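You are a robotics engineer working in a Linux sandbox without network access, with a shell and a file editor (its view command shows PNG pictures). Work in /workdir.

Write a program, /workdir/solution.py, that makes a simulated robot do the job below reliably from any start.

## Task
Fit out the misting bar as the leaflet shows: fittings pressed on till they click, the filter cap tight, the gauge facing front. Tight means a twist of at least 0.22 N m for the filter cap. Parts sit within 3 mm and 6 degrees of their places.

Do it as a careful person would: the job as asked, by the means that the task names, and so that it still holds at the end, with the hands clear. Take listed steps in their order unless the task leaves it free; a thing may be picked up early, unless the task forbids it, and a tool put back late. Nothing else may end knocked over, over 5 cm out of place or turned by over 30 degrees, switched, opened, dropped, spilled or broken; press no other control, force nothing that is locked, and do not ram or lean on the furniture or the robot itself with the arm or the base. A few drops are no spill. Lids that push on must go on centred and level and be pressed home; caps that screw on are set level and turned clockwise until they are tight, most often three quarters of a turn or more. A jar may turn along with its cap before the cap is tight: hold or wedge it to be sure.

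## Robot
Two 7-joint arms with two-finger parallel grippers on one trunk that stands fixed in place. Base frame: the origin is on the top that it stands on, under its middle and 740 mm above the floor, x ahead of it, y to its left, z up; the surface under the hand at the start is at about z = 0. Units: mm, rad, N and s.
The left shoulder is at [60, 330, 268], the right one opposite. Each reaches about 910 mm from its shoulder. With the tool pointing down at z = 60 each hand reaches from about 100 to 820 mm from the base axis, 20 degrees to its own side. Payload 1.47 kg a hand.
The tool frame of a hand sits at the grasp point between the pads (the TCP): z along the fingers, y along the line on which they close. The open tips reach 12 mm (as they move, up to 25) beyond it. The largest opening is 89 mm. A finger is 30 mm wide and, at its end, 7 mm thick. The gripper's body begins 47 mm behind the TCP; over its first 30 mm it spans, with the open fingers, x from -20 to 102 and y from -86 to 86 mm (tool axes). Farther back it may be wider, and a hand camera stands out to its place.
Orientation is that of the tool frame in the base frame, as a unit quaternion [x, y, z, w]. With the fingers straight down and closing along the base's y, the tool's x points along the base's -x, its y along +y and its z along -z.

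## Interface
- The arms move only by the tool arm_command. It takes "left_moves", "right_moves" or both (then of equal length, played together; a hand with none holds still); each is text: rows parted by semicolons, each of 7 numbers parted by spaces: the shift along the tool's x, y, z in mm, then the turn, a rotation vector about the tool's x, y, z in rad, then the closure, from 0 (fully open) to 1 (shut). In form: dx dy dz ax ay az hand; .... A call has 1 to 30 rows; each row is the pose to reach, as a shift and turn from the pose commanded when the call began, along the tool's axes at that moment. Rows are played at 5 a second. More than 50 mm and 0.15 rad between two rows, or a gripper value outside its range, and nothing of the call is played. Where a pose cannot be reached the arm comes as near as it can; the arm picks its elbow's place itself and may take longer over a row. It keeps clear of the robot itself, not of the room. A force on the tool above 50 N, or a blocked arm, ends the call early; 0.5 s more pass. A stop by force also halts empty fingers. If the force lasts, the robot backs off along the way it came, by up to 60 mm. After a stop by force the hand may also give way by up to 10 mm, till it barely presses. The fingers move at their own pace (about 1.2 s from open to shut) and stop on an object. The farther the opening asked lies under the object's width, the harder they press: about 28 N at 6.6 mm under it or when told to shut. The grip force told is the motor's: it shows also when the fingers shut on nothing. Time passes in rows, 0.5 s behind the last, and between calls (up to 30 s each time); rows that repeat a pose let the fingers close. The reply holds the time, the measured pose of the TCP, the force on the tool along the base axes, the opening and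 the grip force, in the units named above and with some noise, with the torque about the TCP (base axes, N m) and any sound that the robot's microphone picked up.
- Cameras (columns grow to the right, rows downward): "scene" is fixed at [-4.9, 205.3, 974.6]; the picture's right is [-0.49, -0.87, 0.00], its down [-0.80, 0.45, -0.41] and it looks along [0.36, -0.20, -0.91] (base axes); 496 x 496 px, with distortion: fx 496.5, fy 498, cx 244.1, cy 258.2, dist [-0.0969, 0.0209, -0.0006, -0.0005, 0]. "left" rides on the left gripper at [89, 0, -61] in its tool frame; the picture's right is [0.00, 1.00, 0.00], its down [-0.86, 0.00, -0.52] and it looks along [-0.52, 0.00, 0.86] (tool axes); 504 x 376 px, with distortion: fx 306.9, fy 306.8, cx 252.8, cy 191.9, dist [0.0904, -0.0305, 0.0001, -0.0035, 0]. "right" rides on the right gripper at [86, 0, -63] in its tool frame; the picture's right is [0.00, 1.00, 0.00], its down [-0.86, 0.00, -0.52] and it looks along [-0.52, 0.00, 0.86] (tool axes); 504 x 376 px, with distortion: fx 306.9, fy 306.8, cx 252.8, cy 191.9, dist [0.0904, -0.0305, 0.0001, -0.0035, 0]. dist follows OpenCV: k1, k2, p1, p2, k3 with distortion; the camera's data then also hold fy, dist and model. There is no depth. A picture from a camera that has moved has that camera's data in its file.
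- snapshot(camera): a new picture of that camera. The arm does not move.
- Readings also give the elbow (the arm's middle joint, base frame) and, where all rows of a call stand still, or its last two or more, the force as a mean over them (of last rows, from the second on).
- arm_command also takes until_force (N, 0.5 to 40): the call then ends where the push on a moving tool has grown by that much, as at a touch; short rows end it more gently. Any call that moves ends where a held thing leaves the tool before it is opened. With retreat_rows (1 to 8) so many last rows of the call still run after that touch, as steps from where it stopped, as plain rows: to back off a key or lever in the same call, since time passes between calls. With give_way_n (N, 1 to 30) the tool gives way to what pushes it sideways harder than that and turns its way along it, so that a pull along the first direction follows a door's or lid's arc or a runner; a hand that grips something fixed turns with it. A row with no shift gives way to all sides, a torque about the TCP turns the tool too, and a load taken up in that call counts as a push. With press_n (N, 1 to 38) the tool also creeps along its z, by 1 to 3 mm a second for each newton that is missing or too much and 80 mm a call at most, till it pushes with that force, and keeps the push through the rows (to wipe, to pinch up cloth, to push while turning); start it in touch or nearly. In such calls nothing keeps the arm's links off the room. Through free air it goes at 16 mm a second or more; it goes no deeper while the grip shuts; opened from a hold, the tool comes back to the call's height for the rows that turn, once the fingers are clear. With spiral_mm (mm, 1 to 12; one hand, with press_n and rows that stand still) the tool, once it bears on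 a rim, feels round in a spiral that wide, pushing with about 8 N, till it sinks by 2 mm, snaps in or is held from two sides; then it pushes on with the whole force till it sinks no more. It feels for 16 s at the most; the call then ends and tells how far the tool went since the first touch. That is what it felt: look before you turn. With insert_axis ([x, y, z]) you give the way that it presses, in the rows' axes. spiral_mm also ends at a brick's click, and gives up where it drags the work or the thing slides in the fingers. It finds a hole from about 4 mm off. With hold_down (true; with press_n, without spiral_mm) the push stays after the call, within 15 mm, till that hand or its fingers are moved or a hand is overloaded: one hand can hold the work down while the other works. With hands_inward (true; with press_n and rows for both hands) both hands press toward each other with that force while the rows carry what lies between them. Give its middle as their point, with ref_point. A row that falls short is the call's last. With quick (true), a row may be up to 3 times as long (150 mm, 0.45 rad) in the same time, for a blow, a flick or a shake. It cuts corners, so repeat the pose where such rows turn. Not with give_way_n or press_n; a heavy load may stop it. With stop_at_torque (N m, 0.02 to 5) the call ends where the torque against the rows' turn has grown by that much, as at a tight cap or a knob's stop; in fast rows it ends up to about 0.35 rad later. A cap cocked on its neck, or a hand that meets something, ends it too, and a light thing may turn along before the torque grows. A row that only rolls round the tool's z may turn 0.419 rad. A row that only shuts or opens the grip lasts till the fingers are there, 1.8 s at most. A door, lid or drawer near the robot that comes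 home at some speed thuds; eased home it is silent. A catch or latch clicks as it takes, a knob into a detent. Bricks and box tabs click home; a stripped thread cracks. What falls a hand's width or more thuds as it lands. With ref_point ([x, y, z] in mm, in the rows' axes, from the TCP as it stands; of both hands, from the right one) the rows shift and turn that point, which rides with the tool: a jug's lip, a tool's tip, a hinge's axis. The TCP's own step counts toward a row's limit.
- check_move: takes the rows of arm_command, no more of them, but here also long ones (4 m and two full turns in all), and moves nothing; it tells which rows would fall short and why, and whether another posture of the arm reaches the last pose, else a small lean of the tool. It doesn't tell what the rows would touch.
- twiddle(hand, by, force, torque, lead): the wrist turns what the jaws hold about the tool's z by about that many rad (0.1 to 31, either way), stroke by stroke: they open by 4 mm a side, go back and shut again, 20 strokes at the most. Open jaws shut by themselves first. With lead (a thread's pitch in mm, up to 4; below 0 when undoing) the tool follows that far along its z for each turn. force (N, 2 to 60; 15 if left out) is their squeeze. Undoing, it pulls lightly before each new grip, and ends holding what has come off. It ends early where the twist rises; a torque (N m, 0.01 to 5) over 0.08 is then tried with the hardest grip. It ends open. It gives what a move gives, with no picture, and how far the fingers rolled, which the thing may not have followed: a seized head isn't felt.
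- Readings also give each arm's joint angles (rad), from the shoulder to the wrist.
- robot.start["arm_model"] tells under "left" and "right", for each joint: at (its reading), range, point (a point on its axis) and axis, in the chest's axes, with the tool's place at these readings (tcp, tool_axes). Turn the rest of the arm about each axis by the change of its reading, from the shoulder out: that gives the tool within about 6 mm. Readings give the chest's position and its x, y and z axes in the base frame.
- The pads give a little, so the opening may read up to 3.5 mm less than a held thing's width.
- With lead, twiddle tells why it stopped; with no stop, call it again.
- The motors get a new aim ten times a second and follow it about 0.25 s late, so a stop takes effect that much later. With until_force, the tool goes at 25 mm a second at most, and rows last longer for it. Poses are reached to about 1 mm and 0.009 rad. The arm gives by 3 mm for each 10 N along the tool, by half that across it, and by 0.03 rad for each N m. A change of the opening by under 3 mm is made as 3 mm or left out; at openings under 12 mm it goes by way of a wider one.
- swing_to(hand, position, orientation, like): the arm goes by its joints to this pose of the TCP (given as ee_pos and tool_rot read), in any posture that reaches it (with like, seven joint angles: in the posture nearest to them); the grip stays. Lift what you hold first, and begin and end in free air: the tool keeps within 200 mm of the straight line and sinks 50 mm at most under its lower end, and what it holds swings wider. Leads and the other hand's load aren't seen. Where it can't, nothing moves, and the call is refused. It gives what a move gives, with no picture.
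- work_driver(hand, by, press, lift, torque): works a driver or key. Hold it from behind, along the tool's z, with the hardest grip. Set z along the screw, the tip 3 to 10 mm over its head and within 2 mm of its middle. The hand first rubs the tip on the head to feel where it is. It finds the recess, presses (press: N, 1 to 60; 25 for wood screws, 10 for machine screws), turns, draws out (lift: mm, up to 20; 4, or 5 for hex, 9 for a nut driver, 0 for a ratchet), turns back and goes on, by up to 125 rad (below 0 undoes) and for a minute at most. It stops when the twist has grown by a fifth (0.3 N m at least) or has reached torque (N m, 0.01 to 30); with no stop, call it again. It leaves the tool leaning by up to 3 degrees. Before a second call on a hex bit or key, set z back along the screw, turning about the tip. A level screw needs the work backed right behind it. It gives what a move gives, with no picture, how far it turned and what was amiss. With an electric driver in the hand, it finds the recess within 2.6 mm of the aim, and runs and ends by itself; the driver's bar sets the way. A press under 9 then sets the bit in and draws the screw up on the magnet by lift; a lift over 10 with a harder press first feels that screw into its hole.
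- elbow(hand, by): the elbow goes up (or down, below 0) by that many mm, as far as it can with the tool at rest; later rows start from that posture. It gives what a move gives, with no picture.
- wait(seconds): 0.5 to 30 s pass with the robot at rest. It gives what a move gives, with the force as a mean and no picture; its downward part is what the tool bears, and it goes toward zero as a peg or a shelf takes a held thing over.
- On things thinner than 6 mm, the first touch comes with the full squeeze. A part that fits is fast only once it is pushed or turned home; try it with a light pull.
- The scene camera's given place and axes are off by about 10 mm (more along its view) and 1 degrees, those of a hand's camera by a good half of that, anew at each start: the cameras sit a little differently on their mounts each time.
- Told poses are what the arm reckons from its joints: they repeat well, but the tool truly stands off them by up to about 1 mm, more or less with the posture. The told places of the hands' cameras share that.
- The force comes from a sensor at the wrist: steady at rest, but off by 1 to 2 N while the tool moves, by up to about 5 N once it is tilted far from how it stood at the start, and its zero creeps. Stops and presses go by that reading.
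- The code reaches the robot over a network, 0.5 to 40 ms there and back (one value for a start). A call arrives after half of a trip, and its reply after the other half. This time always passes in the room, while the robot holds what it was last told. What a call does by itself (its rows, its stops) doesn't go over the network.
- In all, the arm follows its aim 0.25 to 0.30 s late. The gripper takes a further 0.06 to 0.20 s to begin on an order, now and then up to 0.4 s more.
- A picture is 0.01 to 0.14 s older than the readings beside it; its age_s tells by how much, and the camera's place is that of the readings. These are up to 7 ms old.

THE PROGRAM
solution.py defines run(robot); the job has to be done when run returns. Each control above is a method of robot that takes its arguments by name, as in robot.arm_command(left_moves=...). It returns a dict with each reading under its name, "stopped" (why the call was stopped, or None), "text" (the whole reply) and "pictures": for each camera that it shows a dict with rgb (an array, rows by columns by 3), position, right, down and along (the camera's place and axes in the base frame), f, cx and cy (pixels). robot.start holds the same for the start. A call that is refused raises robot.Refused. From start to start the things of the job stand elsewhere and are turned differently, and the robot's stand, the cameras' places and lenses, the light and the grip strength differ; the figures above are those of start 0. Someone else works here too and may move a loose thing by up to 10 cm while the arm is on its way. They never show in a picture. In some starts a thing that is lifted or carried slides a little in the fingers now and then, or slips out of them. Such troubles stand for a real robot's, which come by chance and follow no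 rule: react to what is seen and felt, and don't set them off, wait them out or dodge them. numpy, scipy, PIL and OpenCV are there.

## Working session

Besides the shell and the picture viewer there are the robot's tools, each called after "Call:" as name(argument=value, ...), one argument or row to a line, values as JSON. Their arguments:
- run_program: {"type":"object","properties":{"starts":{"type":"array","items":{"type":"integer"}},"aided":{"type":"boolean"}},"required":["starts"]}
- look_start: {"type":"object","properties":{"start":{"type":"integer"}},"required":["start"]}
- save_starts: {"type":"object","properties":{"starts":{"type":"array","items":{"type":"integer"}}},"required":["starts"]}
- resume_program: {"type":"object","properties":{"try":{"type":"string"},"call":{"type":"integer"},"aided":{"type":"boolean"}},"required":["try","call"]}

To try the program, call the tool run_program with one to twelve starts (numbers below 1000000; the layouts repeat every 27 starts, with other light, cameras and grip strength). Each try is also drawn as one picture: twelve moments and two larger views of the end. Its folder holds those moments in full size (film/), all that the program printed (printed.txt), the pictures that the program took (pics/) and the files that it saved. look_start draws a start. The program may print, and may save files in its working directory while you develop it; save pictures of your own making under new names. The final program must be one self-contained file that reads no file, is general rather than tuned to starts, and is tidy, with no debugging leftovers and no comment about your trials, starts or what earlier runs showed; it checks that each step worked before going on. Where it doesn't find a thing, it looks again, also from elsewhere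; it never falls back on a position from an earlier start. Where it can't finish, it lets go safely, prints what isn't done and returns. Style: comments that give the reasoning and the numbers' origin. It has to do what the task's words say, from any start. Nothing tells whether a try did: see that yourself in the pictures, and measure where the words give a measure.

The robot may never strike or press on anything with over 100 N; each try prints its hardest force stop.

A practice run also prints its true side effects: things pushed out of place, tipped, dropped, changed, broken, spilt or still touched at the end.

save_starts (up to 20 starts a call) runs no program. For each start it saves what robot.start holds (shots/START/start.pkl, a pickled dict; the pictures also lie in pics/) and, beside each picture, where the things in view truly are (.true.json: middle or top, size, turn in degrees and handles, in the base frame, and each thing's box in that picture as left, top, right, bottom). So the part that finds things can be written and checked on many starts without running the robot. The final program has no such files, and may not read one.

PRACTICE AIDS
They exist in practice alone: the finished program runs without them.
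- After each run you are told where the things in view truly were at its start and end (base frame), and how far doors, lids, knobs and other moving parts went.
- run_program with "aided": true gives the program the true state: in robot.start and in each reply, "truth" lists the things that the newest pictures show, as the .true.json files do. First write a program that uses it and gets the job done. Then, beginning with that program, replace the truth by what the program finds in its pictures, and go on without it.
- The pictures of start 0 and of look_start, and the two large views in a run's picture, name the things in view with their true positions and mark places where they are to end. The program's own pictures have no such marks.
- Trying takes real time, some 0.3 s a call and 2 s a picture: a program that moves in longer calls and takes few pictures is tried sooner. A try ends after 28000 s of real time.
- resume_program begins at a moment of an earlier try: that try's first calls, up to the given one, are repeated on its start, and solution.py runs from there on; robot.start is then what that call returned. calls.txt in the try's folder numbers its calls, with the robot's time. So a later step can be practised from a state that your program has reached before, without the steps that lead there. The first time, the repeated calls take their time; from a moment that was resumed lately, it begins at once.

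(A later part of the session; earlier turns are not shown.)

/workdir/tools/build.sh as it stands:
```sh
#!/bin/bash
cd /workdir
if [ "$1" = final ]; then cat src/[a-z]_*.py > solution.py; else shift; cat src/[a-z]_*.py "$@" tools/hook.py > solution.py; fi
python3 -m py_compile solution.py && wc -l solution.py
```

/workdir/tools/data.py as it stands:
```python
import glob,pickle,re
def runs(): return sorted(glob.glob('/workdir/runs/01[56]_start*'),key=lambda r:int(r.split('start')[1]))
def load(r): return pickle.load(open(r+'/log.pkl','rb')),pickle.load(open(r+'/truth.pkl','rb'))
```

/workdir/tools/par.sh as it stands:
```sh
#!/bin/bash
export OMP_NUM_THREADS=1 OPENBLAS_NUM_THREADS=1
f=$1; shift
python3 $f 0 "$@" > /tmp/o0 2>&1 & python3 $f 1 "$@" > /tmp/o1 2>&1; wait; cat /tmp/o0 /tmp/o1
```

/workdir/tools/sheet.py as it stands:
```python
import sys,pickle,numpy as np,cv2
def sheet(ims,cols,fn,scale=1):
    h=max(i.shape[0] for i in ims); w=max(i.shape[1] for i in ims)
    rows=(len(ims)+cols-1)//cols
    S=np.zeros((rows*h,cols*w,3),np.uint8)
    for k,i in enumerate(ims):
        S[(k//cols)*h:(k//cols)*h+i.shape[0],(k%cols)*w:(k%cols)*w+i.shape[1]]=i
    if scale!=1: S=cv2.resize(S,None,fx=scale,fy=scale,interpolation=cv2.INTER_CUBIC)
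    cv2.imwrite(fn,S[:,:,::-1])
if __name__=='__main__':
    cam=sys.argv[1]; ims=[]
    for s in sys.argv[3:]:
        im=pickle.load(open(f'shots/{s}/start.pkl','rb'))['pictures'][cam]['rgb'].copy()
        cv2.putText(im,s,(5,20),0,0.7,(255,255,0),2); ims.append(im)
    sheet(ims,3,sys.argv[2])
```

```bash
cd /workdir && cat src/h_job.py
```

```text
# --------------------------------------------------------------------------------------
# The job.
# --------------------------------------------------------------------------------------

# Where a part goes, in the stand's frame: its foot when home; how far above that the foot first
# meets the mouth, is surely inside it, and is let go; and the yaws that will do.
Seat = namedtuple("Seat", "foot mouth inside loose yaws")
ANY_YAW = circle(24)
SPIGOT_HOME, NOZZLE_DEPTH = 37.2, 9.2


def socket(x, y):
    return Seat((x, y, SPIGOT_HOME), RING_TOP - SPIGOT_HOME, 7.0, 2.0, ANY_YAW)


SEATS = {  # in the leaflet's order
    **{f"{colour} riser": socket(RINGS[colour], ROW) for colour in RISERS},
    **{f"{colour} nozzle": Seat((RINGS[colour], ROW, SPIGOT_HOME + tall - NOZZLE_DEPTH), NOZZLE_DEPTH, 5.5, 2.5, ANY_YAW) for colour, tall in RISERS.items()},
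    "stopper": socket(RINGS["white"], ROW),
    "screen": Seat((HOUSING, -ROW, 35), 39, 34, 18, ANY_YAW),
    "cap": Seat((HOUSING, -ROW, 63), 22, 14, 9, ANY_YAW),  # it passes over the screen and bears 10 mm above home
    "coupling": Seat((INLET, -ROW, 44), 18, 13.5, 10, ANY_YAW),
    "tap": Seat((TAP_STEM, -ROW, 47), 10.5, 5.5, 2.0, circle(6)),
    "gauge": socket(GAUGE_SOCKET, -ROW),
}
NEEDS = {**{f"{colour} nozzle": f"{colour} riser" for colour in RISERS}, "cap": "screen"}
HARDEST_PUSH = 47.5  # push fits take up to 45 N, and the arm stops itself at 50
PITCH, STROKE = 3.0, -150 * DEG  # the cap's thread; clockwise from above
TIGHT = 0.36  # N m: well over the 0.22 asked for, and under the 0.6 at which the pads slip


class Fitter(Bench):
    """Takes the parts to the stand and makes them fast."""

    def home(self, part, rise=0.0):
        return self.stand.pose @ pose(np.add(SEATS[part.name].foot, rise * UP))

    def seat_goals(self, part):
        """The poses in which a part may be let go on the stand, and their costs. Where the
        fingers can't follow a spigot all the way in, it drops the rest by itself."""
        seat = SEATS[part.name]
        rise, yaw = grid([0, 4, 7.5] if part.spigot else [0], seat.yaws)
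        return raised(self.home(part, seat.loose) @ turn(UP, yaw), rise), 0.25 * rise

    def arrive(self, way):
        """Goes to a perch straight above a way's pose, high enough to pass over the stand."""
        hand, hand.aim = way.hand, way.frame @ way.hold.tool
        joints = hand.chain.perch(way.joints, OVER_STAND - HOVER - min(way.frame[2, 3], (way.frame @ way.hold.tool)[2, 3] - 25))
        if not (self.go(hand, joints) or self.go(hand, way.joints)):
            raise Setback(f"no free way for the {hand.side} hand")

    def leave(self):
        self.hand.rise(OVER_STAND + 25 - min(self.hand.pose[2, 3], self.hand.foot_height + 25))

    # ---- Taking and carrying

    def take(self, part, way):
        hand, hold = way.hand, way.hold
        part.pose, hand.taken = way.frame, part
        hand.grip(way.opening)
        self.arrive(way)
        for height in (45, 30):
            self.check_surroundings(part.middle, part)
            tool = part.pose @ hold.tool
            if self.space(hand, part).round_hand(tool[None], way.opening)[0] < -1:
                raise Setback(f"no room to take the {part.name} after all")
            hand.lower(raised(tool, height))
        if hand.feel(tool, 4):
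            if hand.pose[2, 3] > tool[2, 3] + 2.5:
                raise Setback(f"the fingers met something on their way to the {part.name}")
            hand.glide(raised(hand.pose, 0.7))
        hand.grip(0)
        # The pads give by up to 3.5 mm, and a nozzle's hexagon may lie flats or corners out.
        if not -4.5 < hand.gap - hold.width < 3:
            raise Setback(f"the fingers did not close on the {part.name} as planned")
        # The pads centre and square the part; only its place along them is as it lay.
        slack = step_of(inverse(hand.pose) @ tool) * [1, 0, 1, 0, 1, 0]
        hand.part, hand.hold, hand.grasp, hand.origin = part, hold, twist(slack) @ inverse(hold.tool), part.pose
        part.pose, part.mounted = None, None
        self.link.sounds.clear()
        hand.glide(raised(hand.pose, 25), 8)
        self.leave()

    def check_grasp(self, view):
        """Sees whether the part has slid in the fingers. One picture can mislead, so a second
        one, with other things behind the part, has to bear it out."""
        hand, views = self.hand, [view.of_load(self.things())]
        if find_slide(views, hand.part, hand.grasp) is not None:
            hand.glide(raised(hand.pose, 25))
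            slid = find_slide(views + [self.snap().of_load(self.things())], hand.part, hand.grasp)
            hand.grasp = hand.grasp if slid is None else slid

    def bring_over(self, goals, level, focus=None):
        """Takes what is held over the best of the goals that `goals()` gives, and down till its
        origin is at a level, looking twice on the way. Returns the tool's pose at that goal and
        the opening to let go with."""
        hand, part = self.hand, self.hand.part
        for _ in range(3):
            # What was planned with 1 mm to spare still holds when the grasp is that much off.
            way, = best_ways(hand, self.space(hand), [hand.hold._replace(tool=inverse(hand.grasp))], *goals(), MARGIN - 2.5)
            if way is None:
                break
            chosen = np.abs(goals()[0] - way.frame).sum((1, 2)).argmin()
            self.arrive(way)
            try:
                for above in (20, 0):
                    self.check_grasp(self.check_surroundings(way.frame[:3, 3], focus))
                    tool = goals()[0][chosen] @ inverse(hand.grasp)
                    if self.space(hand).round_hand(tool[None], hand.gap)[0] < MARGIN - 3 or angle(tool[:3, 2], hand.pose[:3, 2]) > 10 * DEG:
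                        raise Moved([])
                    hand.lower(raised(tool, level + above - way.frame[2, 3]))
                return tool, way.opening
            except Moved as trouble:
                self.leave()
                self.catch_up(trouble.things)
                self.park(self.other(hand))
                self.hand = hand
        raise Setback(f"the {part.name} can't be brought to its place as it is held")

    def set_down(self, tool, into_hole):
        """Lowers what is held by touch; returns how far the hand stays above the pose given."""
        hand = self.hand
        free = hand.force
        # Stopped on a rim or in a chamfer, it feels round for the hole.
        if hand.feel(tool, 4, 2) and into_hole and hand.pose[2, 3] > tool[2, 3] + 2.5:
            hand.play(np.zeros((1, 6)), press_n=10, spiral_mm=4, insert_axis=(-hand.pose[2, :3]).tolist())
        hand.relax(free)
        return hand.pose[2, 3] - tool[2, 3]

    def let_go(self, opening):
        hand = self.hand
        hand.grip(opening)
        part, hand.part = hand.part, None
        if part is not None and part.mounted is None:
            part.pose = hand.pose @ hand.grasp
        hand.glide(raised(hand.pose, 20), 8)
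        self.leave()

    def lay_down(self, frames):
        """Puts what is held down in one of these poses, on the table or in a rack."""
        part = self.hand.part
        racked = part.spigot > 0 and frames[0, 2, 2] > 0.96
        tool, opening = self.bring_over(lambda: (frames, 0.0), frames[0, 2, 3] + 6 + part.spigot * racked)
        if self.set_down(raised(tool, 0 if racked else -4), racked) > 8:
            self.leave()
            raise Setback(f"the {part.name} can't be put down there")
        self.let_go(opening)
        self.find(part)

    def insert(self, part):
        """Lowers what is held into its seat as far as it goes without force, and lets go."""
        hand, seat = self.hand, SEATS[part.name]
        for _ in range(3):
            tool, opening = self.bring_over(lambda: self.seat_goals(part), seat.foot[2] + seat.mouth + 5, self.stand)
            short = self.set_down(tool, True)
            placed = inverse(self.stand.pose) @ raised(tool, short) @ hand.grasp
            if short < 1.5 or placed[2, 3] < seat.foot[2] + seat.inside or self.clicked():
                part.mounted = pose((*seat.foot[:2], placed[2, 3]), placed[:3, :3])
                self.restack()
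                return self.let_go(opening)
            self.leave()
        raise Setback(f"the {part.name} does not find its seat")

    def rearrange(self, part):
        """A way to move a part to where it can be taken well, or else a neighbour out of its way."""
        near = [p for p in self.parts if p.pose is not None and p.mounted is None and length(p.middle - part.middle) < 110]
        for moved in sorted(near, key=lambda p: length(p.middle - part.middle)):
            plans = []
            for rest in resting_poses(self, moved, moved.middle):
                way = best_move(self, moved, moved.pose, rest @ moved.twins)
                then = way and (way if moved is not part else best_move(self, part, rest, *self.seat_goals(part)))
                plans += [(way.cost + then.cost, way, rest @ moved.twins)] if then else []
                if len(plans) == 4:
                    break
            if plans:
                return moved, *min(plans, key=lambda plan: plan[0])[1:]
        raise Setback(f"the {part.name} can't be got hold of")

    def mount(self, part):
        """Brings a part to its seat, by way of the table if it lies badly."""
        for _ in range(4):
            way = best_move(self, part, part.pose, *self.seat_goals(part))
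            if way:
                self.take(part, way)
                return self.insert(part)
            moved, way, frames = self.rearrange(part)
            self.take(moved, way)
            self.lay_down(frames)
        raise Setback(f"the {part.name} still lies badly")

    # ---- Making fast

    def come_over(self, part, way):
        """Goes over a mounted part and sights the stand from there; returns the tool's goal."""
        self.arrive(way)
        before = self.stand.pose
        self.check_surroundings(part.middle, self.stand)
        return self.stand.pose @ inverse(before) @ way.frame @ way.hold.tool

    def touch_top(self, part):
        """Sets shut fingertips on a mounted part; returns their pose on it when it is home."""
        way = self.best_way_on(part, pressing_holds(part.shape.corners[:, 2].max()), self.home(part) @ turn(UP, ANY_YAW))
        hand = way.hand
        hand.grip(0)
        tool = self.come_over(part, way)
        seat = SEATS[part.name]
        hand.lower(raised(tool, part.mounted[2, 3] - seat.foot[2] + 12))
        self.free = hand.force
        if not hand.feel(raised(tool, -4), 3, 2) or hand.pose[2, 3] > tool[2, 3] + seat.mouth - 1.5:
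            raise Setback(f"the {part.name} is not in its seat")
        return tool

    def best_way_on(self, part, holds, frames):
        ways = [cheapest(best_ways(hand, self.space(hand, part), holds, frames, 0.4 * (hand is not self.hand))) for hand in self.hands]
        if not any(ways):
            raise Setback(f"no hand gets at the {part.name} on the stand")
        return cheapest(ways)

    def press(self, part):
        """Pushes a part home with the fingertips, in steps of about 5 N, till it clicks. The
        arm drifts sideways as it pushes, so each step also steers back onto the axis."""
        tool, hand = self.touch_top(part), self.hand
        clicks, limit = (part.name != "screen"), (HARDEST_PUSH if part.name != "screen" else 8)  # the screen only slides in
        start, given = hand.pose[:3, 3], np.zeros(3)
        for _ in range(25):
            push, height = hand.force - self.free, hand.pose[2, 3] - tool[2, 3]
            if self.clicked() or push[2] > limit - 1 or height < (-2 if clicks else 1.2):
                break
            step = (start - hand.pose[:3, 3] + 0.35 * push) * [1, 1, 0] - UP * min(3.5, (limit - push[2]) * 0.6)
            given += step
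            if hand.shift(step):
                given[:] = 0  # a stop takes the push back by itself
                break
        done = self.clicked() or abs(hand.pose[2, 3] - tool[2, 3]) < (0.5 if clicks else 1.8)
        hand.shift(10 * UP - given, 5)
        self.leave()
        if not done:
            raise Setback(f"the {part.name} did not click")

    def clicked(self):
        return any("snap" in sound or "click" in sound for sound in self.link.sounds)

    def grip_to_turn(self, part, holds, frames, by):
        """Takes hold of a mounted part in the way that allows most of a turn; returns that way
        and how far it allows."""
        options = []
        for hand in self.hands:
            space = self.space(hand, part)
            which, where, tools, opening, cost = clear_ways(space, holds, frames, 0.0)
            joints, strain = hand.chain.postures(tools, space, HOVER)
            cost += 0.3 * strain + 0.3 * (hand is not self.hand) + hand.distrust(tools)
            narrow = np.array([hold.narrow for hold in holds])[which]
            free = free_turns(hand, space, tools, joints, narrow, part.middle, by)
            options += [(Way(cost[k] + 3 * (abs(by) - free[k]), hand, holds[which[k]], frames[where[k]], joints[k], narrow[k]), free[k])
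                        for k in np.flatnonzero(np.isfinite(cost) & (free > min(abs(by) - 0.01, 20 * DEG)))]
        if not options:
            raise Setback(f"no hand gets at the {part.name} to turn it")
        way, free = min(options, key=lambda option: option[0].cost)
        way.hand.grip(way.opening)
        tool = self.come_over(part, way)
        way.hand.lower(raised(tool, 25))
        way.hand.lower(tool, 4)
        way.hand.grip(0)
        if abs(way.hand.gap - way.hold.width) > 4:
            raise Setback(f"the fingers did not close on the {part.name}")
        return way, np.sign(by) * free

    def screw_on(self, cap):
        """Turns the cap down stroke by stroke till the twist rises, then degree by degree."""
        hold = Hold(pose(UP * (7 + tip_reach(48.4))) @ FINGERS_DOWN, 48.4, 57, 57, 0)
        _, stroke = self.grip_to_turn(cap, [hold], cap.pose @ cap.twins, STROKE)
        hand = self.hand
        start, lowest = hand.pose, (self.home(cap, -1) @ hold.tool)[2, 3]
        slack, twist_now, turned = hand.torque, 0.0, 0.0
        hand.shift(-2.5 * UP)  # a light push lets the thread take
        while twist_now < TIGHT and turned < 5.5 * 2 * np.pi:
            sink = min(-stroke / (2 * np.pi) * PITCH, max(hand.pose[2, 3] - lowest, 0))
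            if hand.roll(-stroke, sink, stop_at_torque=0.25):
                # A stop springs back a little, so the twist is read at rest.
                for _ in range(14):
                    hand.play([[0, 0, 0, 0, 0, 1 * DEG]] * 3)
                    twist_now = max(twist_now, hand.torque - slack)
                    if twist_now > TIGHT:
                        break
            turned += angle(start[:3, 0], hand.pose[:3, 0])
            if twist_now > 0.27:  # tight enough, even if a weak grip slips before TIGHT
                break
            hand.grip(hold.narrow)
            hand.roll(-angle(start[:3, 0], hand.pose[:3, 0]), pace=0.4)
            hand.glide(pose((*start[:2, 3], hand.pose[2, 3]), start[:3, :3]))
            slack = hand.torque
            hand.grip(0)
        self.let_go(hold.narrow)
        tool = self.touch_top(cap)
        above = self.hand.pose[2, 3] - tool[2, 3]
        self.leave()
        cap.mounted = pose(np.add(SEATS["cap"].foot, above * UP))
        if twist_now < 0.27 or above > 2.5:
            raise Setback(f"the cap is not tight: {twist_now:.2f} N m, {above:.1f} mm above home")

    def read_dial(self, gauge):
        """Fits the gauge's yaw in its socket, with the side that shows the needle as its face."""
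        across = gauge.pose[:3, 1]
        views = self.look_with_either(carry(gauge.pose, DIAL[:3, 3]), 190, 2, dislike=lambda sights: 8 * np.maximum(0.6 - np.abs(sights @ across), 0))
        others = self.things(gauge)
        frames = [fit(views, gauge.shape, gauge.pose @ turn(UP, by * DEG), np.array([1, 1, 2, 0.01, 0.01, 0.3]), others) for by in (0, -25, 25)]
        frame = max(frames, key=lambda frame: agreement(views, gauge.shape, frame, others)[0])
        votes = []
        for view in views:
            sign = 1 if (view.eye - frame[:3, 3]) @ frame[:3, 1] < 0 else -1
            face = frame @ turn(UP, np.pi * (sign < 0)) @ DIAL @ pose(10 * UP)
            if unit(view.eye - face[:3, 3]) @ face[:3, 2] > 0.33:
                # The needle is at least 19 % darker than the dial; the plain back varies by 2 %.
                votes.append(sign * (needle_contrast(view, face) - 0.07))
        if not votes or agreement(views, gauge.shape, frame, others)[0] < 0.24:
            raise Setback("the gauge's dial can't be made out")
        yaw = heading(inverse(self.stand.pose)[:3, :3] @ frame[:3, 0] * np.sign(sum(votes)))
        gauge.mounted = pose(gauge.mounted[:3, 3]) @ turn(UP, yaw)
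        self.restack()
        return yaw

    def face_front(self, gauge):
        """Turns the gauge, still loose in its socket. Flat pads on its faces or its rim square
        it exactly, so after a grip the hand's yaw is the gauge's."""
        holds = [Hold(pose(DIAL[:3, 3]) @ turn(UP, roll) @ turn(Y, lean * DEG) @ pose(UP * (tip + tip_reach(width))) @ FINGERS_DOWN, width, width + 12, width + 12, 0)
                 for roll, width, tip in ((0, 20, 5), (np.pi / 2, 42, -7)) for lean in (0, -20, 20, -35, 35)]
        for attempt in range(5):
            yaw = self.read_dial(gauge)
            if abs(yaw) < 4 * DEG and attempt:
                return
            way, free = self.grip_to_turn(gauge, holds, gauge.pose @ gauge.twins, -yaw)
            hand = way.hand
            held = inverse(self.stand.pose) @ hand.pose @ inverse(way.hold.tool)
            yaw += (heading(held[:3, 0]) - yaw + np.pi / 2) % np.pi - np.pi / 2
            by = np.clip(-yaw, -abs(free) - 2 * DEG, abs(free) + 2 * DEG)
            hand.swivel(by, gauge.middle, stop_at_torque=0.2)
            gauge.mounted = pose(gauge.mounted[:3, 3]) @ turn(UP, yaw + by)
            self.restack()
            self.let_go(way.opening)
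        raise Setback("the gauge does not turn to the front")

    # ---- Setbacks

    def catch_up(self, things):
        """Finds things that have gone from their places; one that is lost holds up only its own step."""
        for thing in things:
            if thing.pose is not None:
                thing.whereabouts, thing.pose = thing.middle, None
        for thing in things:
            try:
                self.find(thing)
            except Lost:
                if thing.flat:
                    raise

    def free_hand(self):
        """Gets the hand empty and clear. What it holds goes back, or else to a free place."""
        hand = self.hand
        if hand.part is None and hand.opening == 0 and hand.gap > 3:
            hand.grip(hand.gap + 8)
        hand.shift(10 * UP)
        self.leave()
        for frame in [hand.origin, *resting_poses(self, hand.part, hand.origin[:3, 3])] if hand.part else ():
            try:
                return self.lay_down(frame @ hand.part.twins)
            except Setback:
                if hand.part is None:
                    return
        if hand.part:
            hand.feel(raised(hand.pose, -hand.foot_height - 10), 3, 12)
            self.let_go(hand.hold.narrow)

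    def recover(self, part, trouble):
        """Frees the hand and finds out where the things now are that were being handled."""
        hand, moved = self.hand, getattr(trouble, "things", [])
        hand.mishaps += [] if moved else [hand.aim]
        self.free_hand()
        self.catch_up([thing for thing in moved if thing.flat])
        self.catch_up([thing for thing in moved if not thing.flat])
        place = part.whereabouts if part.pose is None else part.middle
        at_seat = place is not None and length((place - self.home(part)[:3, 3])[:2]) < 80
        if part not in moved and not (at_seat and self.seated(part)):
            self.find(part)
        self.catch_up([p for p in self.parts if p.pose is None and p is hand.taken and p is not part])

    def seated(self, part):
        """Looks whether a part is in its seat, loose or home."""
        seat = SEATS[part.name]
        if part.mounted is not None:
            part.whereabouts, part.pose, part.mounted = part.middle, None, None
        views = self.look_with_either(self.home(part, 20)[:3, 3], 260, 2)
        if not self.still_there(views, self.stand, True):
            self.catch_up([self.stand])
            views = self.look_with_either(self.home(part, 20)[:3, 3], 260, 2)
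        others = self.things(part)
        yaws = circle(12)[:6] if part.name == "gauge" else seat.yaws[:1]
        frames = [fit(views, part.shape, self.home(part, rise) @ turn(UP, yaw), np.array([1, 1, 4, 0.02, 0.02, 0.3]), others) for rise in (1, 9) for yaw in yaws]
        frame = max(frames, key=lambda frame: agreement(views, part.shape, frame, others)[0])
        local = inverse(self.stand.pose) @ frame
        if agreement(views, part.shape, frame, others)[0] > 0.35 and local[2, 3] < seat.foot[2] + seat.mouth - 3:
            part.mounted = pose((*seat.foot[:2], local[2, 3])) @ turn(UP, heading(local[:3, 0]))
            self.restack()
        return part.mounted is not None

    def make_fast(self, part):
        """Takes a part from whatever state it is in to its finished one."""
        if part.pose is None:
            self.find(part)
        if part.mounted is None:
            self.mount(part)
        if part.name == "gauge":
            self.face_front(part)
        if part.name == "cap":
            self.screw_on(part)
        else:
            self.press(part)
        part.mounted[2, 3] = SEATS[part.name].foot[2]
        self.restack()

    def fit_out(self, part):
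        """Does a part's step, taking it up again after each setback; returns whether it is done."""
        self.link.sounds.clear()
        for hand in self.hands:
            hand.mishaps.clear()
        trouble = None
        for _ in range(8):
            try:
                if trouble:
                    self.recover(part, trouble)
                self.make_fast(part)
                return True
            except (Setback, self.robot.Refused) as setback:
                trouble = setback
                print(f"{part.name}: {trouble}")
                if isinstance(trouble, Lost):
                    break
        self.free_hand()
        return False

    def work(self, undone):
        """Does the job, and strikes each part off the list once it is fast."""
        for part in self.parts:
            part.holds = holds_on(part)
        self.catch_up(self.survey())
        parts = {part.name: part for part in self.parts}
        for name in SEATS:
            if NEEDS.get(name) not in undone and self.fit_out(parts[name]):
                undone.remove(name)
        for hand in self.hands:
            self.park(hand)


def run(robot):
    undone = list(SEATS)
    try:
        Fitter(robot).work(undone)
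    except (Setback, robot.Refused) as trouble:
        print(f"Stopped: {trouble}")
    print("Not done: " + ", ".join(undone) if undone else "The misting bar is fitted out.")
```

```bash
cd /workdir && cat tools/hook.py; cat tools/dev.py; cat tools/replay.py; cat tools/plan1.py; cat tools/test_parts.py
```

```text
# ======== development tracing (not part of the final program)
import pickle as _pickle, time as _time, traceback as _tb
_LOG, _DEPTH, _OUT, _T = [], [0], open("trace.txt", "w"), [0.0]
_NAMES = {'cap': 'filter cap', 'tap': 'tap grip', 'coupling': 'hose coupling', 'gauge': 'pressure gauge', 'screen': 'filter screen', 'stopper': 'end stopper', 'stand': 'misting bar stand', 'leaflet': 'leaflet'}
for _c in ('red', 'green', 'yellow'):
    _NAMES[_c + ' riser'] = _c + ' riser pipe'; _NAMES[_c + ' nozzle'] = _c + ' mist nozzle'
_TRUTH, _BENCH = {}, []
def _v(a, n=1): return "[" + " ".join(f"{x:.{n}f}" for x in np.ravel(a)) + "]"
def _say(s):
    _OUT.write(f"{len(_LOG):4d} t{_T[0]:6.1f} c{_time.process_time():5.0f} " + "  " * _DEPTH[0] + s + "\n"); _OUT.flush()
def _short(a):
    if isinstance(a, Thing): return a.name
    if isinstance(a, Hand): return a.side
    if isinstance(a, Way):
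        t = a.frame @ a.hold.tool
        return f"<{a.hand.side[0]} c{a.cost:.1f} phi{angle(a.hold.tool[:3,2],-UP)/DEG:.0f} lean{angle(t[:3,2],-UP)/DEG:.0f}{'u' if t[2,0]>0 else 'd'} w{a.hold.width:.0f} o{a.opening:.0f} h{a.hold.cost:.1f} q{_v(a.joints)}>"
    if isinstance(a, (bool, np.bool_, str)) or a is None: return str(a)
    if isinstance(a, (int, float)): return f"{a:.2f}"
    if isinstance(a, np.ndarray) and a.shape == (4, 4): return "@" + _v(a[:3, 3])
    if isinstance(a, np.ndarray) and a.size <= 7: return _v(a)
    if isinstance(a, (list, tuple)) and len(a) < 13: return "(" + ",".join(map(_short, a)) + ")"
    return "."
def _err(thing, frame):
    t = _TRUTH.get(_NAMES.get(thing.name))
    if frame is None or t is None: return ""
    if thing.name == 'stand': return f" err{_v(frame[:2,3]-t['centre'][:2])} yaw{(heading(frame[:3,0])/DEG-t['yaw']+180)%360-180:.1f}"
    if thing.flat: return ""
    return f" err{_v(carry(frame,thing.shape.middle)-t['centre'])} tilt {angle(frame[:3,2],UP)/DEG:.1f}/{t.get('tilt')}"
def _state(b):
    h = b.hand
    return dict(corr={x.side: x.correction.copy() for x in b.hands}, held=h.part and (h.part.name, h.grasp.copy(), tuple(h.hold)), hand=h.side, floor=b.floor,
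                casts={x.side: np.median(x.casts, 0) if x.casts else None for x in b.hands}, opening={x.side: x.opening for x in b.hands},
                poses={t.name: None if t.pose is None else t.pose.copy() for t in (b.stand, b.leaflet, *b.parts)},
                mounted={t.name: None if t.mounted is None else t.mounted.copy() for t in b.parts},
                boards=[(None if t.pose is None else t.pose.copy(), t.shape.slabs[1][2][1] * 2) for t in b.boards])
def _keep(f):
    def fit_out(self, part):
        _STATES[part.name] = dict(_state(self), call=len(_LOG), clutter=self.clutter[0].shape.balls, mount={x.side: x.mount for x in self.hands})
        _pickle.dump(_STATES, open("states.pkl", "wb"))
        return f(self, part)
    return fit_out
_STATES = {}
Fitter.fit_out = _keep(Fitter.fit_out)
_init = Fitter.__init__
def _init2(self, robot):
    _init(self, robot); _BENCH[:] = [self]
Fitter.__init__ = _init2
class Spy:
    def __init__(s, robot): s._r, s.start, s.Refused = robot, robot.start, robot.Refused
    def __getattr__(s, name):
        f = getattr(s._r, name)
        def call(**k):
            try: r = f(**k)
            except s.Refused as e:
                _LOG.append((name, k, str(e))); _say(f"!! {name} refused: {e}"); raise
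            _LOG.append((name, k, {**r, 'pictures': {c: {n: v for n, v in p.items() if n != 'rgb'} for c, p in (r.get('pictures') or {}).items()}}))
            _T[0] = r.get('t', _T[0])
            if name == 'snapshot':
                if _BENCH: _LOG[-1][2]['state'] = _state(_BENCH[0])
                tr = r.get('truth') or []
                for t in (tr.get('things', []) if isinstance(tr, dict) else tr): _TRUTH[t['name']] = t
                _say(f". snapshot #{sum(l[0]=='snapshot' for l in _LOG)} {k['camera']}")
            elif name != 'check_move':
                h = k.get('hand') or ('left' if 'left_moves' in k else 'right')
                rows = k.get(h + '_moves', '').split(';')
                opt = {n: v for n, v in k.items() if n not in ('left_moves', 'right_moves', 'hand', 'position', 'orientation', 'like', 'insert_axis')}
                _say(f". {name[:5]} {h[0]} n{len(rows)} {opt or ''} p{_v(r[h+'_ee_pos'])} f{_v(r[h+'_contact_force'])} tz{r[h+'_wrist_torque'][2]:.2f} g{r[h+'_finger_gap']:.1f}"
                     + (f" q{_v(r[h+'_joint angles'])}" if name == 'swing_to' else "") + (f" STOP {r['stopped']}" if r.get('stopped') else "") + (f" HEARD {r['heard']}" if r.get('heard') else ""))
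            return r
        return call
def _trace(cls, names):
    for name in names.split():
        if not hasattr(cls, name): continue
        def wrap(f, name=name):
            def g(self, *a, **k):
                _say(f"{name}({', '.join(map(_short, a))})"); _DEPTH[0] += 1
                try: r = f(self, *a, **k)
                except Exception as e:
                    _DEPTH[0] -= 1; _say(f"{name} XX {type(e).__name__}: {e}"); raise
                _DEPTH[0] -= 1
                extra = ""
                if name in ('spot', 'still_there'): extra = _err(a[1], a[1].pose) + (" at" + _v(a[1].middle, 0) if a[1].pose is not None else "")
                if name == 'check_grasp': extra = _err(self.hand.part, self.hand.pose @ self.hand.grasp) if self.hand.part else ''
                if r is not None or extra: _say(f"{name} -> {_short(r)}{extra}")
                return r
            return g
        setattr(cls, name, wrap(getattr(cls, name)))
_trace(Fitter, "survey adjust_camera spot find still_there take check_grasp bring_over let_go lay_down insert rearrange mount touch_top press grip_to_turn come_over screw_on read_dial face_front recover seated fit_out inspect set_down free_hand catch_up")
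_print = print
def print(*a):
    _say("PRINT " + " ".join(map(str, a))); _print(*a)
_run = run
def run(robot):
    try: _run(Spy(robot))
    except BaseException:
        _say(_tb.format_exc()); raise
    finally:
        _pickle.dump(({**robot.start, 'pictures': {c: {n: v for n, v in p.items() if n != 'rgb'} for c, p in robot.start['pictures'].items()}}, _LOG), open("log.pkl", "wb"))
import sys,pickle,time,glob
sys.path.insert(0,'/workdir/tools')
from data import *
from sheet import sheet
import os
exec(''.join(open(f).read() for f in sorted(glob.glob('/workdir/src/[a-z]_*.py'))))
np.set_printoptions(precision=2,suppress=True,linewidth=190)
class FakeHand:
    def __init__(s,side): s.side=side; s.correction=pose(); s.calibrated=False; s.casts=[]
    def at(s,r): s.pose=pose(r[s.side+'_ee_pos'],Rotation.from_quat(r[s.side+'_tool_rot']).as_matrix()); s.gap=r[s.side+'_finger_gap']; return s
def views_of(run,corr=False):
    L,T=load(run); H={s:FakeHand(s) for s in('left','right')}; V=[]
    if corr:
        C=pickle.load(open(run+'/corr.pkl','rb'))
        for s in H: H[s].correction=C[s]; H[s].calibrated=True
    for tag,h,r,last in L:
        v=View(r['pictures'][h],H[h].at(last)); v.tag=tag; V.append(v)
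    return V,T,H
def flat(t,extra=0): return pose((t['centre'][0],t['centre'][1],0))@turn(UP,t['yaw']*DEG+extra)
def overlay(v,items,zoom=3,size=None,centre=None,others=()):
    im=cv2.resize(v.rgb,None,fx=zoom,fy=zoom,interpolation=cv2.INTER_CUBIC)
    for shape,frame in items:
        o=Outline(v,shape,frame,others)
        for p in v.project(carry(frame,o.points)): cv2.circle(im,tuple(np.int32(np.round((p+.5)*zoom-.5))),0 if zoom<2.1 else 1,(255,0,255),-1)
    if size:
        c=(v.project(centre)+.5)*zoom; im=cv2.getRectSubPix(im,(size,size),(float(c[0]),float(c[1])))
    return np.ascontiguousarray(im[::-1,::-1])
NAMES={'cap':'filter cap','tap':'tap grip','coupling':'hose coupling','gauge':'pressure gauge','screen':'filter screen','stopper':'end stopper','stand':'misting bar stand','leaflet':'leaflet'}
for c in('red','green','yellow'): NAMES[c+' riser']=c+' riser pipe'; NAMES[c+' nozzle']=c+' mist nozzle'
def err(th,T):
    if th.pose is None: return 'none'
    t=T[NAMES[th.name]] if th.name!='board' else min((T['ware board L'],T['ware board R']),key=lambda t:abs(t['centre'][1]-th.pose[1,3]))
    if th.flat:
        P=flat(t,0 if th.name=='stand' else np.pi/2)
        if th.name=='leaflet': P=P@pose((-96.5,0,0))
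        s=step_of(inverse(P)@th.pose); return s[[0,1,5]]*[1,1,57.3]
    return np.r_[th.middle-t['centre'],angle(th.pose[:3,2],UP)/DEG-t['tilt']]
def furniture(T):
    stand,boards,leaflet,parts=make_things()
    stand.pose=flat(T['misting bar stand'])
    for b,s in zip(boards,'LR'): b.pose=flat(T['ware board '+s],np.pi/2)
    if T['leaflet']['centre'][1]<-400: T['leaflet']=dict(T['leaflet'],centre=[565,214,133],yaw=-88)
    leaflet.pose=flat(T['leaflet'],np.pi/2)@pose((-96.5,0,0))
    return stand,boards,leaflet,parts
"""exec this; replay(run, upto) re-runs the present sources on a recorded try and returns the Fitter at that call."""
exec(open('/workdir/tools/dev.py').read())
import re as _re
class Stop(BaseException): pass
def load_run(run):
    run=glob.glob(f'/workdir/runs/{run}*')[0] if not run.startswith('/') else run
    start,log=pickle.load(open(run+'/log.pkl','rb'))
    fs=iter(sorted((f for f in glob.glob(run+'/pics/*.png') if not os.path.basename(f).startswith('000_')),key=lambda f:int(os.path.basename(f).split('_')[0])))
    for c,p in start['pictures'].items(): p['rgb']=cv2.imread(f'{run}/pics/000_{c}.png')[:,:,::-1]
    for name,k,r in log:
        if name=='snapshot': r['file']=next(fs)
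    return start,log
def with_rgb(r):
    if 'file' in r:
        r={**r,'pictures':{c:{**p,'rgb':cv2.imread(r['file'])[:,:,::-1]} for c,p in r['pictures'].items()}}
    return r
class ReplayRobot:
    class Refused(Exception): pass
    def __init__(s,run,upto=None): s.start,s.log=load_run(run); s.n=0; s.upto=len(s.log) if upto is None else upto
    def __getattr__(s,name):
        def call(**k):
            if s.n>=s.upto: raise Stop('end')
            nm,kk,r=s.log[s.n]
            if nm!=name: raise Stop(f'diverged at {s.n}: {name} vs {nm}')
            s.n+=1
            if isinstance(r,str): raise s.Refused(r)
            return with_rgb(r)
        return call
def replay(run,upto=None):
    rb=ReplayRobot(run,upto); b=Fitter(rb)
    try: b.work(list(SEATS))
    except (Stop,Setback) as e: print('replay:',repr(e),rb.n); b.tb=e.__traceback__
    return b
def local_of(b,fn):
    tb=b.tb; out=None
    while tb:
        if tb.tb_frame.f_code.co_name==fn: out=tb.tb_frame.f_locals
        tb=tb.tb_next
    return out
def all_views(run,hands=None):
    start,log=load_run(run); H=hands or {s:FakeHand(s) for s in('left','right')}; last=start; V=[]
    for i,(name,k,r) in enumerate(log):
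        if name=='snapshot':
            v=View(with_rgb(r)['pictures'][k['camera']],H[k['camera']].at(last)); v.call=i+1; v.truth={t['name']:t for t in r.get('truth',[])}; V.append(v)
        elif name!='check_move' and not isinstance(r,str): last=r
    return V,H
exec(open('/workdir/tools/dev.py').read())
class FakeRobot:
    Refused=Exception
    def __init__(s,n): s.start=pickle.load(open(f'/workdir/shots/{n}/start.pkl','rb'))
def fake_bench(run):
    n=int(run.split('start')[1]); b=Fitter(FakeRobot(n)); L,T=load(run); LAB=pickle.load(open(run+'/label.pkl','rb'))
    b.stand,b.boards,b.leaflet,_=furniture(T); b.floor=0
    for x,p in zip(b.boards,LAB['boards']): x.pose=p
    for p in b.parts:
        p.pose=LAB[p.name]
        p.holds = holds_on(p)
        if p.pose[2,2]<.9: p.pose=raised(p.pose,-hovering(p,p.pose,Space(b.things(p))))
    return b
def desc(w):
    t=w.frame@w.hold.tool
    return f"{w.hand.side[0]} c{w.cost:.1f} phi{angle(w.hold.tool[:3,2],-UP)/DEG:.0f} lean{angle(t[:3,2],-UP)/DEG:.0f}{'u' if t[2,0]>0 else 'd'} w{w.hold.width:.0f} o{w.opening:.0f} h{w.hold.cost:.1f}"
if __name__=='__main__':
  for run in runs()[int(sys.argv[1])::2]:
    b=fake_bench(run); P={p.name:p for p in b.parts}; print(run[-8:],b.stand.pose[:2,3],round(heading(b.stand.pose[:3,0])/DEG))
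    for n in SEATS:
        p=P[n]; t0=time.time(); w=best_move(b,p,p.pose,*b.seat_goals(p)); 
        if w: out=desc(w); b.hand=w.hand
        else:
            try: m,w,f=b.rearrange(p); out='RELAY '+m.name+' '+desc(w)+str(f[0,:3,3])
            except Setback as e: out='FAIL '+str(e)
        t1=time.time()
        p.mounted=pose(SEATS[n].foot); b.restack()
        try: pr=desc(b.best_way_on(p,pressing_holds(p.shape.corners[:,2].max()),b.home(p)@turn(UP,ANY_YAW)))[:17]
        except Setback as e: pr='FAIL press'
        print(f'   {n:14}{t1-t0:.1f}s',out,'| press',pr,flush=True)
exec(open('/workdir/tools/dev.py').read())
for run in runs()[int(sys.argv[1])::2]:
    V,T,H=views_of(run,True)
    stand,boards,leaflet,parts=furniture(T)
    for h,b in zip(H.values(),boards):
        b.pose=fit([v for v in V if v.hand is h],b.shape,b.pose,FLAT,(),(3,2))
    use=[v for v in V if v.tag in('high','stand','board')]
    LAB=pickle.load(open(run+'/label.pkl','rb')); clut=find_clutter(use,[stand,*boards,leaflet]); t0=time.time(); out=[]
    for p in parts:
        p.pose,a=search(use,p,[stand,*boards,leaflet,clut,*parts])
        L=LAB[p.name]; near=facing_views(use,carry(L,p.shape.middle),6); oth=[t for t in [stand,*boards,leaflet,clut,*parts] if t.pose is not None and t is not p]
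        d=99 if p.pose is None else apart(p,p.pose,L)
        if p.name in('tap','screen','cap') and p.pose is not None: d=min(d,apart(p,p.pose@about(p.shape.middle,[0,0,0,0,np.pi,0]),L))
        out.append(f"{p.name[:1]+p.name.split()[1][:3] if ' ' in p.name else p.name} {a:.2f}"+(f" BAD {d:.0f} true {settle(near,p,L,oth)[1]:.2f}" if d>4 else ''))
    if len(sys.argv)>2:
        out.append('\n      FALSE')
        for p in parts:
            twin=Thing('twin',p.shape,[]); twin.pose=LAB[p.name]
            out.append(f"{search(use,p,[stand,*boards,leaflet,clut,twin,*parts])[1]:.2f}")
    print(run[-8:],f'{time.time()-t0:.0f}s','; '.join(out),flush=True)
    pickle.dump({p.name:p.pose for p in parts},open(run+'/found.pkl','wb'))
```

```bash
cd /workdir && sed -i 's/s.casts=\[\]$/s.casts=[]; s.part=None/' tools/dev.py && grep -n "class FakeHand" -A2 tools/dev.py && time tools/par.sh tools/test_parts.py
```

```text
8:class FakeHand:
9-    def __init__(s,side): s.side=side; s.correction=pose(); s.calibrated=False; s.casts=[]; s.part=None
10-    def at(s,r): s.pose=pose(r[s.side+'_ee_pos'],Rotation.from_quat(r[s.side+'_tool_rot']).as_matrix()); s.gap=r[s.side+'_finger_gap']; return s
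5_start1 24s gris 0.64; yris 0.62; rris 0.66; cap 0.86; tap 0.71 BAD 7 true 0.64; coupling 0.68; gauge 0.54; screen 0.50; gnoz 0.77; ynoz 0.74; rnoz 0.81; stopper 0.75
6_start6 24s gris 0.64; yris 0.64; rris 0.72; cap 0.87; tap 0.81 BAD 4 true 0.81; coupling 0.70; gauge 0.42; screen 0.49; gnoz 0.75; ynoz 0.71; rnoz 0.72; stopper 0.75
6_start8 25s gris 0.62; yris 0.60; rris 0.66; cap 0.83; tap 0.86; coupling 0.60; gauge 0.41; screen 0.46; gnoz 0.75; ynoz 0.72; rnoz 0.67; stopper 0.67
_start10 24s gris 0.55; yris 0.56; rris 0.65; cap 0.85; tap 0.86; coupling 0.68; gauge 0.61; screen 0.47; gnoz 0.70; ynoz 0.70; rnoz 0.73; stopper 0.69
_start13 24s gris 0.61; yris 0.56; rris 0.66; cap 0.82; tap 0.76 BAD 5 true 0.76; coupling 0.66; gauge 0.51; screen 0.58; gnoz 0.76; ynoz 0.75; rnoz 0.72; stopper 0.66
_start19 25s gris 0.66; yris 0.58; rris 0.66; cap 0.82; tap 0.74; coupling 0.75; gauge 0.47; screen 0.45; gnoz 0.69; ynoz 0.69; rnoz 0.78; stopper 0.61
_start22 24s gris 0.61; yris 0.57; rris 0.70; cap 0.85; tap 0.85; coupling 0.80; gauge 0.43; screen 0.49; gnoz 0.76; ynoz 0.67; rnoz 0.77; stopper 0.70
6_start3 24s gris 0.60; yris 0.58; rris 0.75; cap 0.86; tap 0.81; coupling 0.63; gauge 0.48; screen 0.51; gnoz 0.76; ynoz 0.75; rnoz 0.76; stopper 0.74
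6_start7 24s gris 0.60; yris 0.56; rris 0.65; cap 0.88; tap 0.81 BAD 5 true 0.59; coupling 0.71; gauge 0.52; screen 0.46; gnoz 0.72; ynoz 0.70; rnoz 0.72; stopper 0.67
6_start9 25s gris 0.69; yris 0.61; rris 0.69; cap 0.80; tap 0.88; coupling 0.66; gauge 0.50; screen 0.50; gnoz 0.76; ynoz 0.76; rnoz 0.81; stopper 0.75
_start12 23s gris 0.65; yris 0.59; rris 0.70; cap 0.88; tap 0.85; coupling 0.69; gauge 0.58; screen 0.55; gnoz 0.76; ynoz 0.65; rnoz 0.72; stopper 0.72
_start16 25s gris 0.62; yris 0.60; rris 0.73; cap 0.82; tap 0.87; coupling 0.71; gauge 0.56; screen 0.54; gnoz 0.78; ynoz 0.71; rnoz 0.76; stopper 0.71
_start20 25s gris 0.63; yris 0.64; rris 0.70; cap 0.87; tap 0.84; coupling 0.72; gauge 0.38; screen 0.47; gnoz 0.74; ynoz 0.71; rnoz 0.81; stopper 0.76
_start24 24s gris 0.64; yris 0.63; rris 0.69; cap 0.82; tap 0.84; coupling 0.76; gauge 0.46; screen 0.49; gnoz 0.71; ynoz 0.68; rnoz 0.71; stopper 0.71
real	2m56.399s
user	5m46.937s
sys	0m1.614s
```

```bash
cd /workdir && tools/build.sh dev
```

```text
2247 solution.py
```

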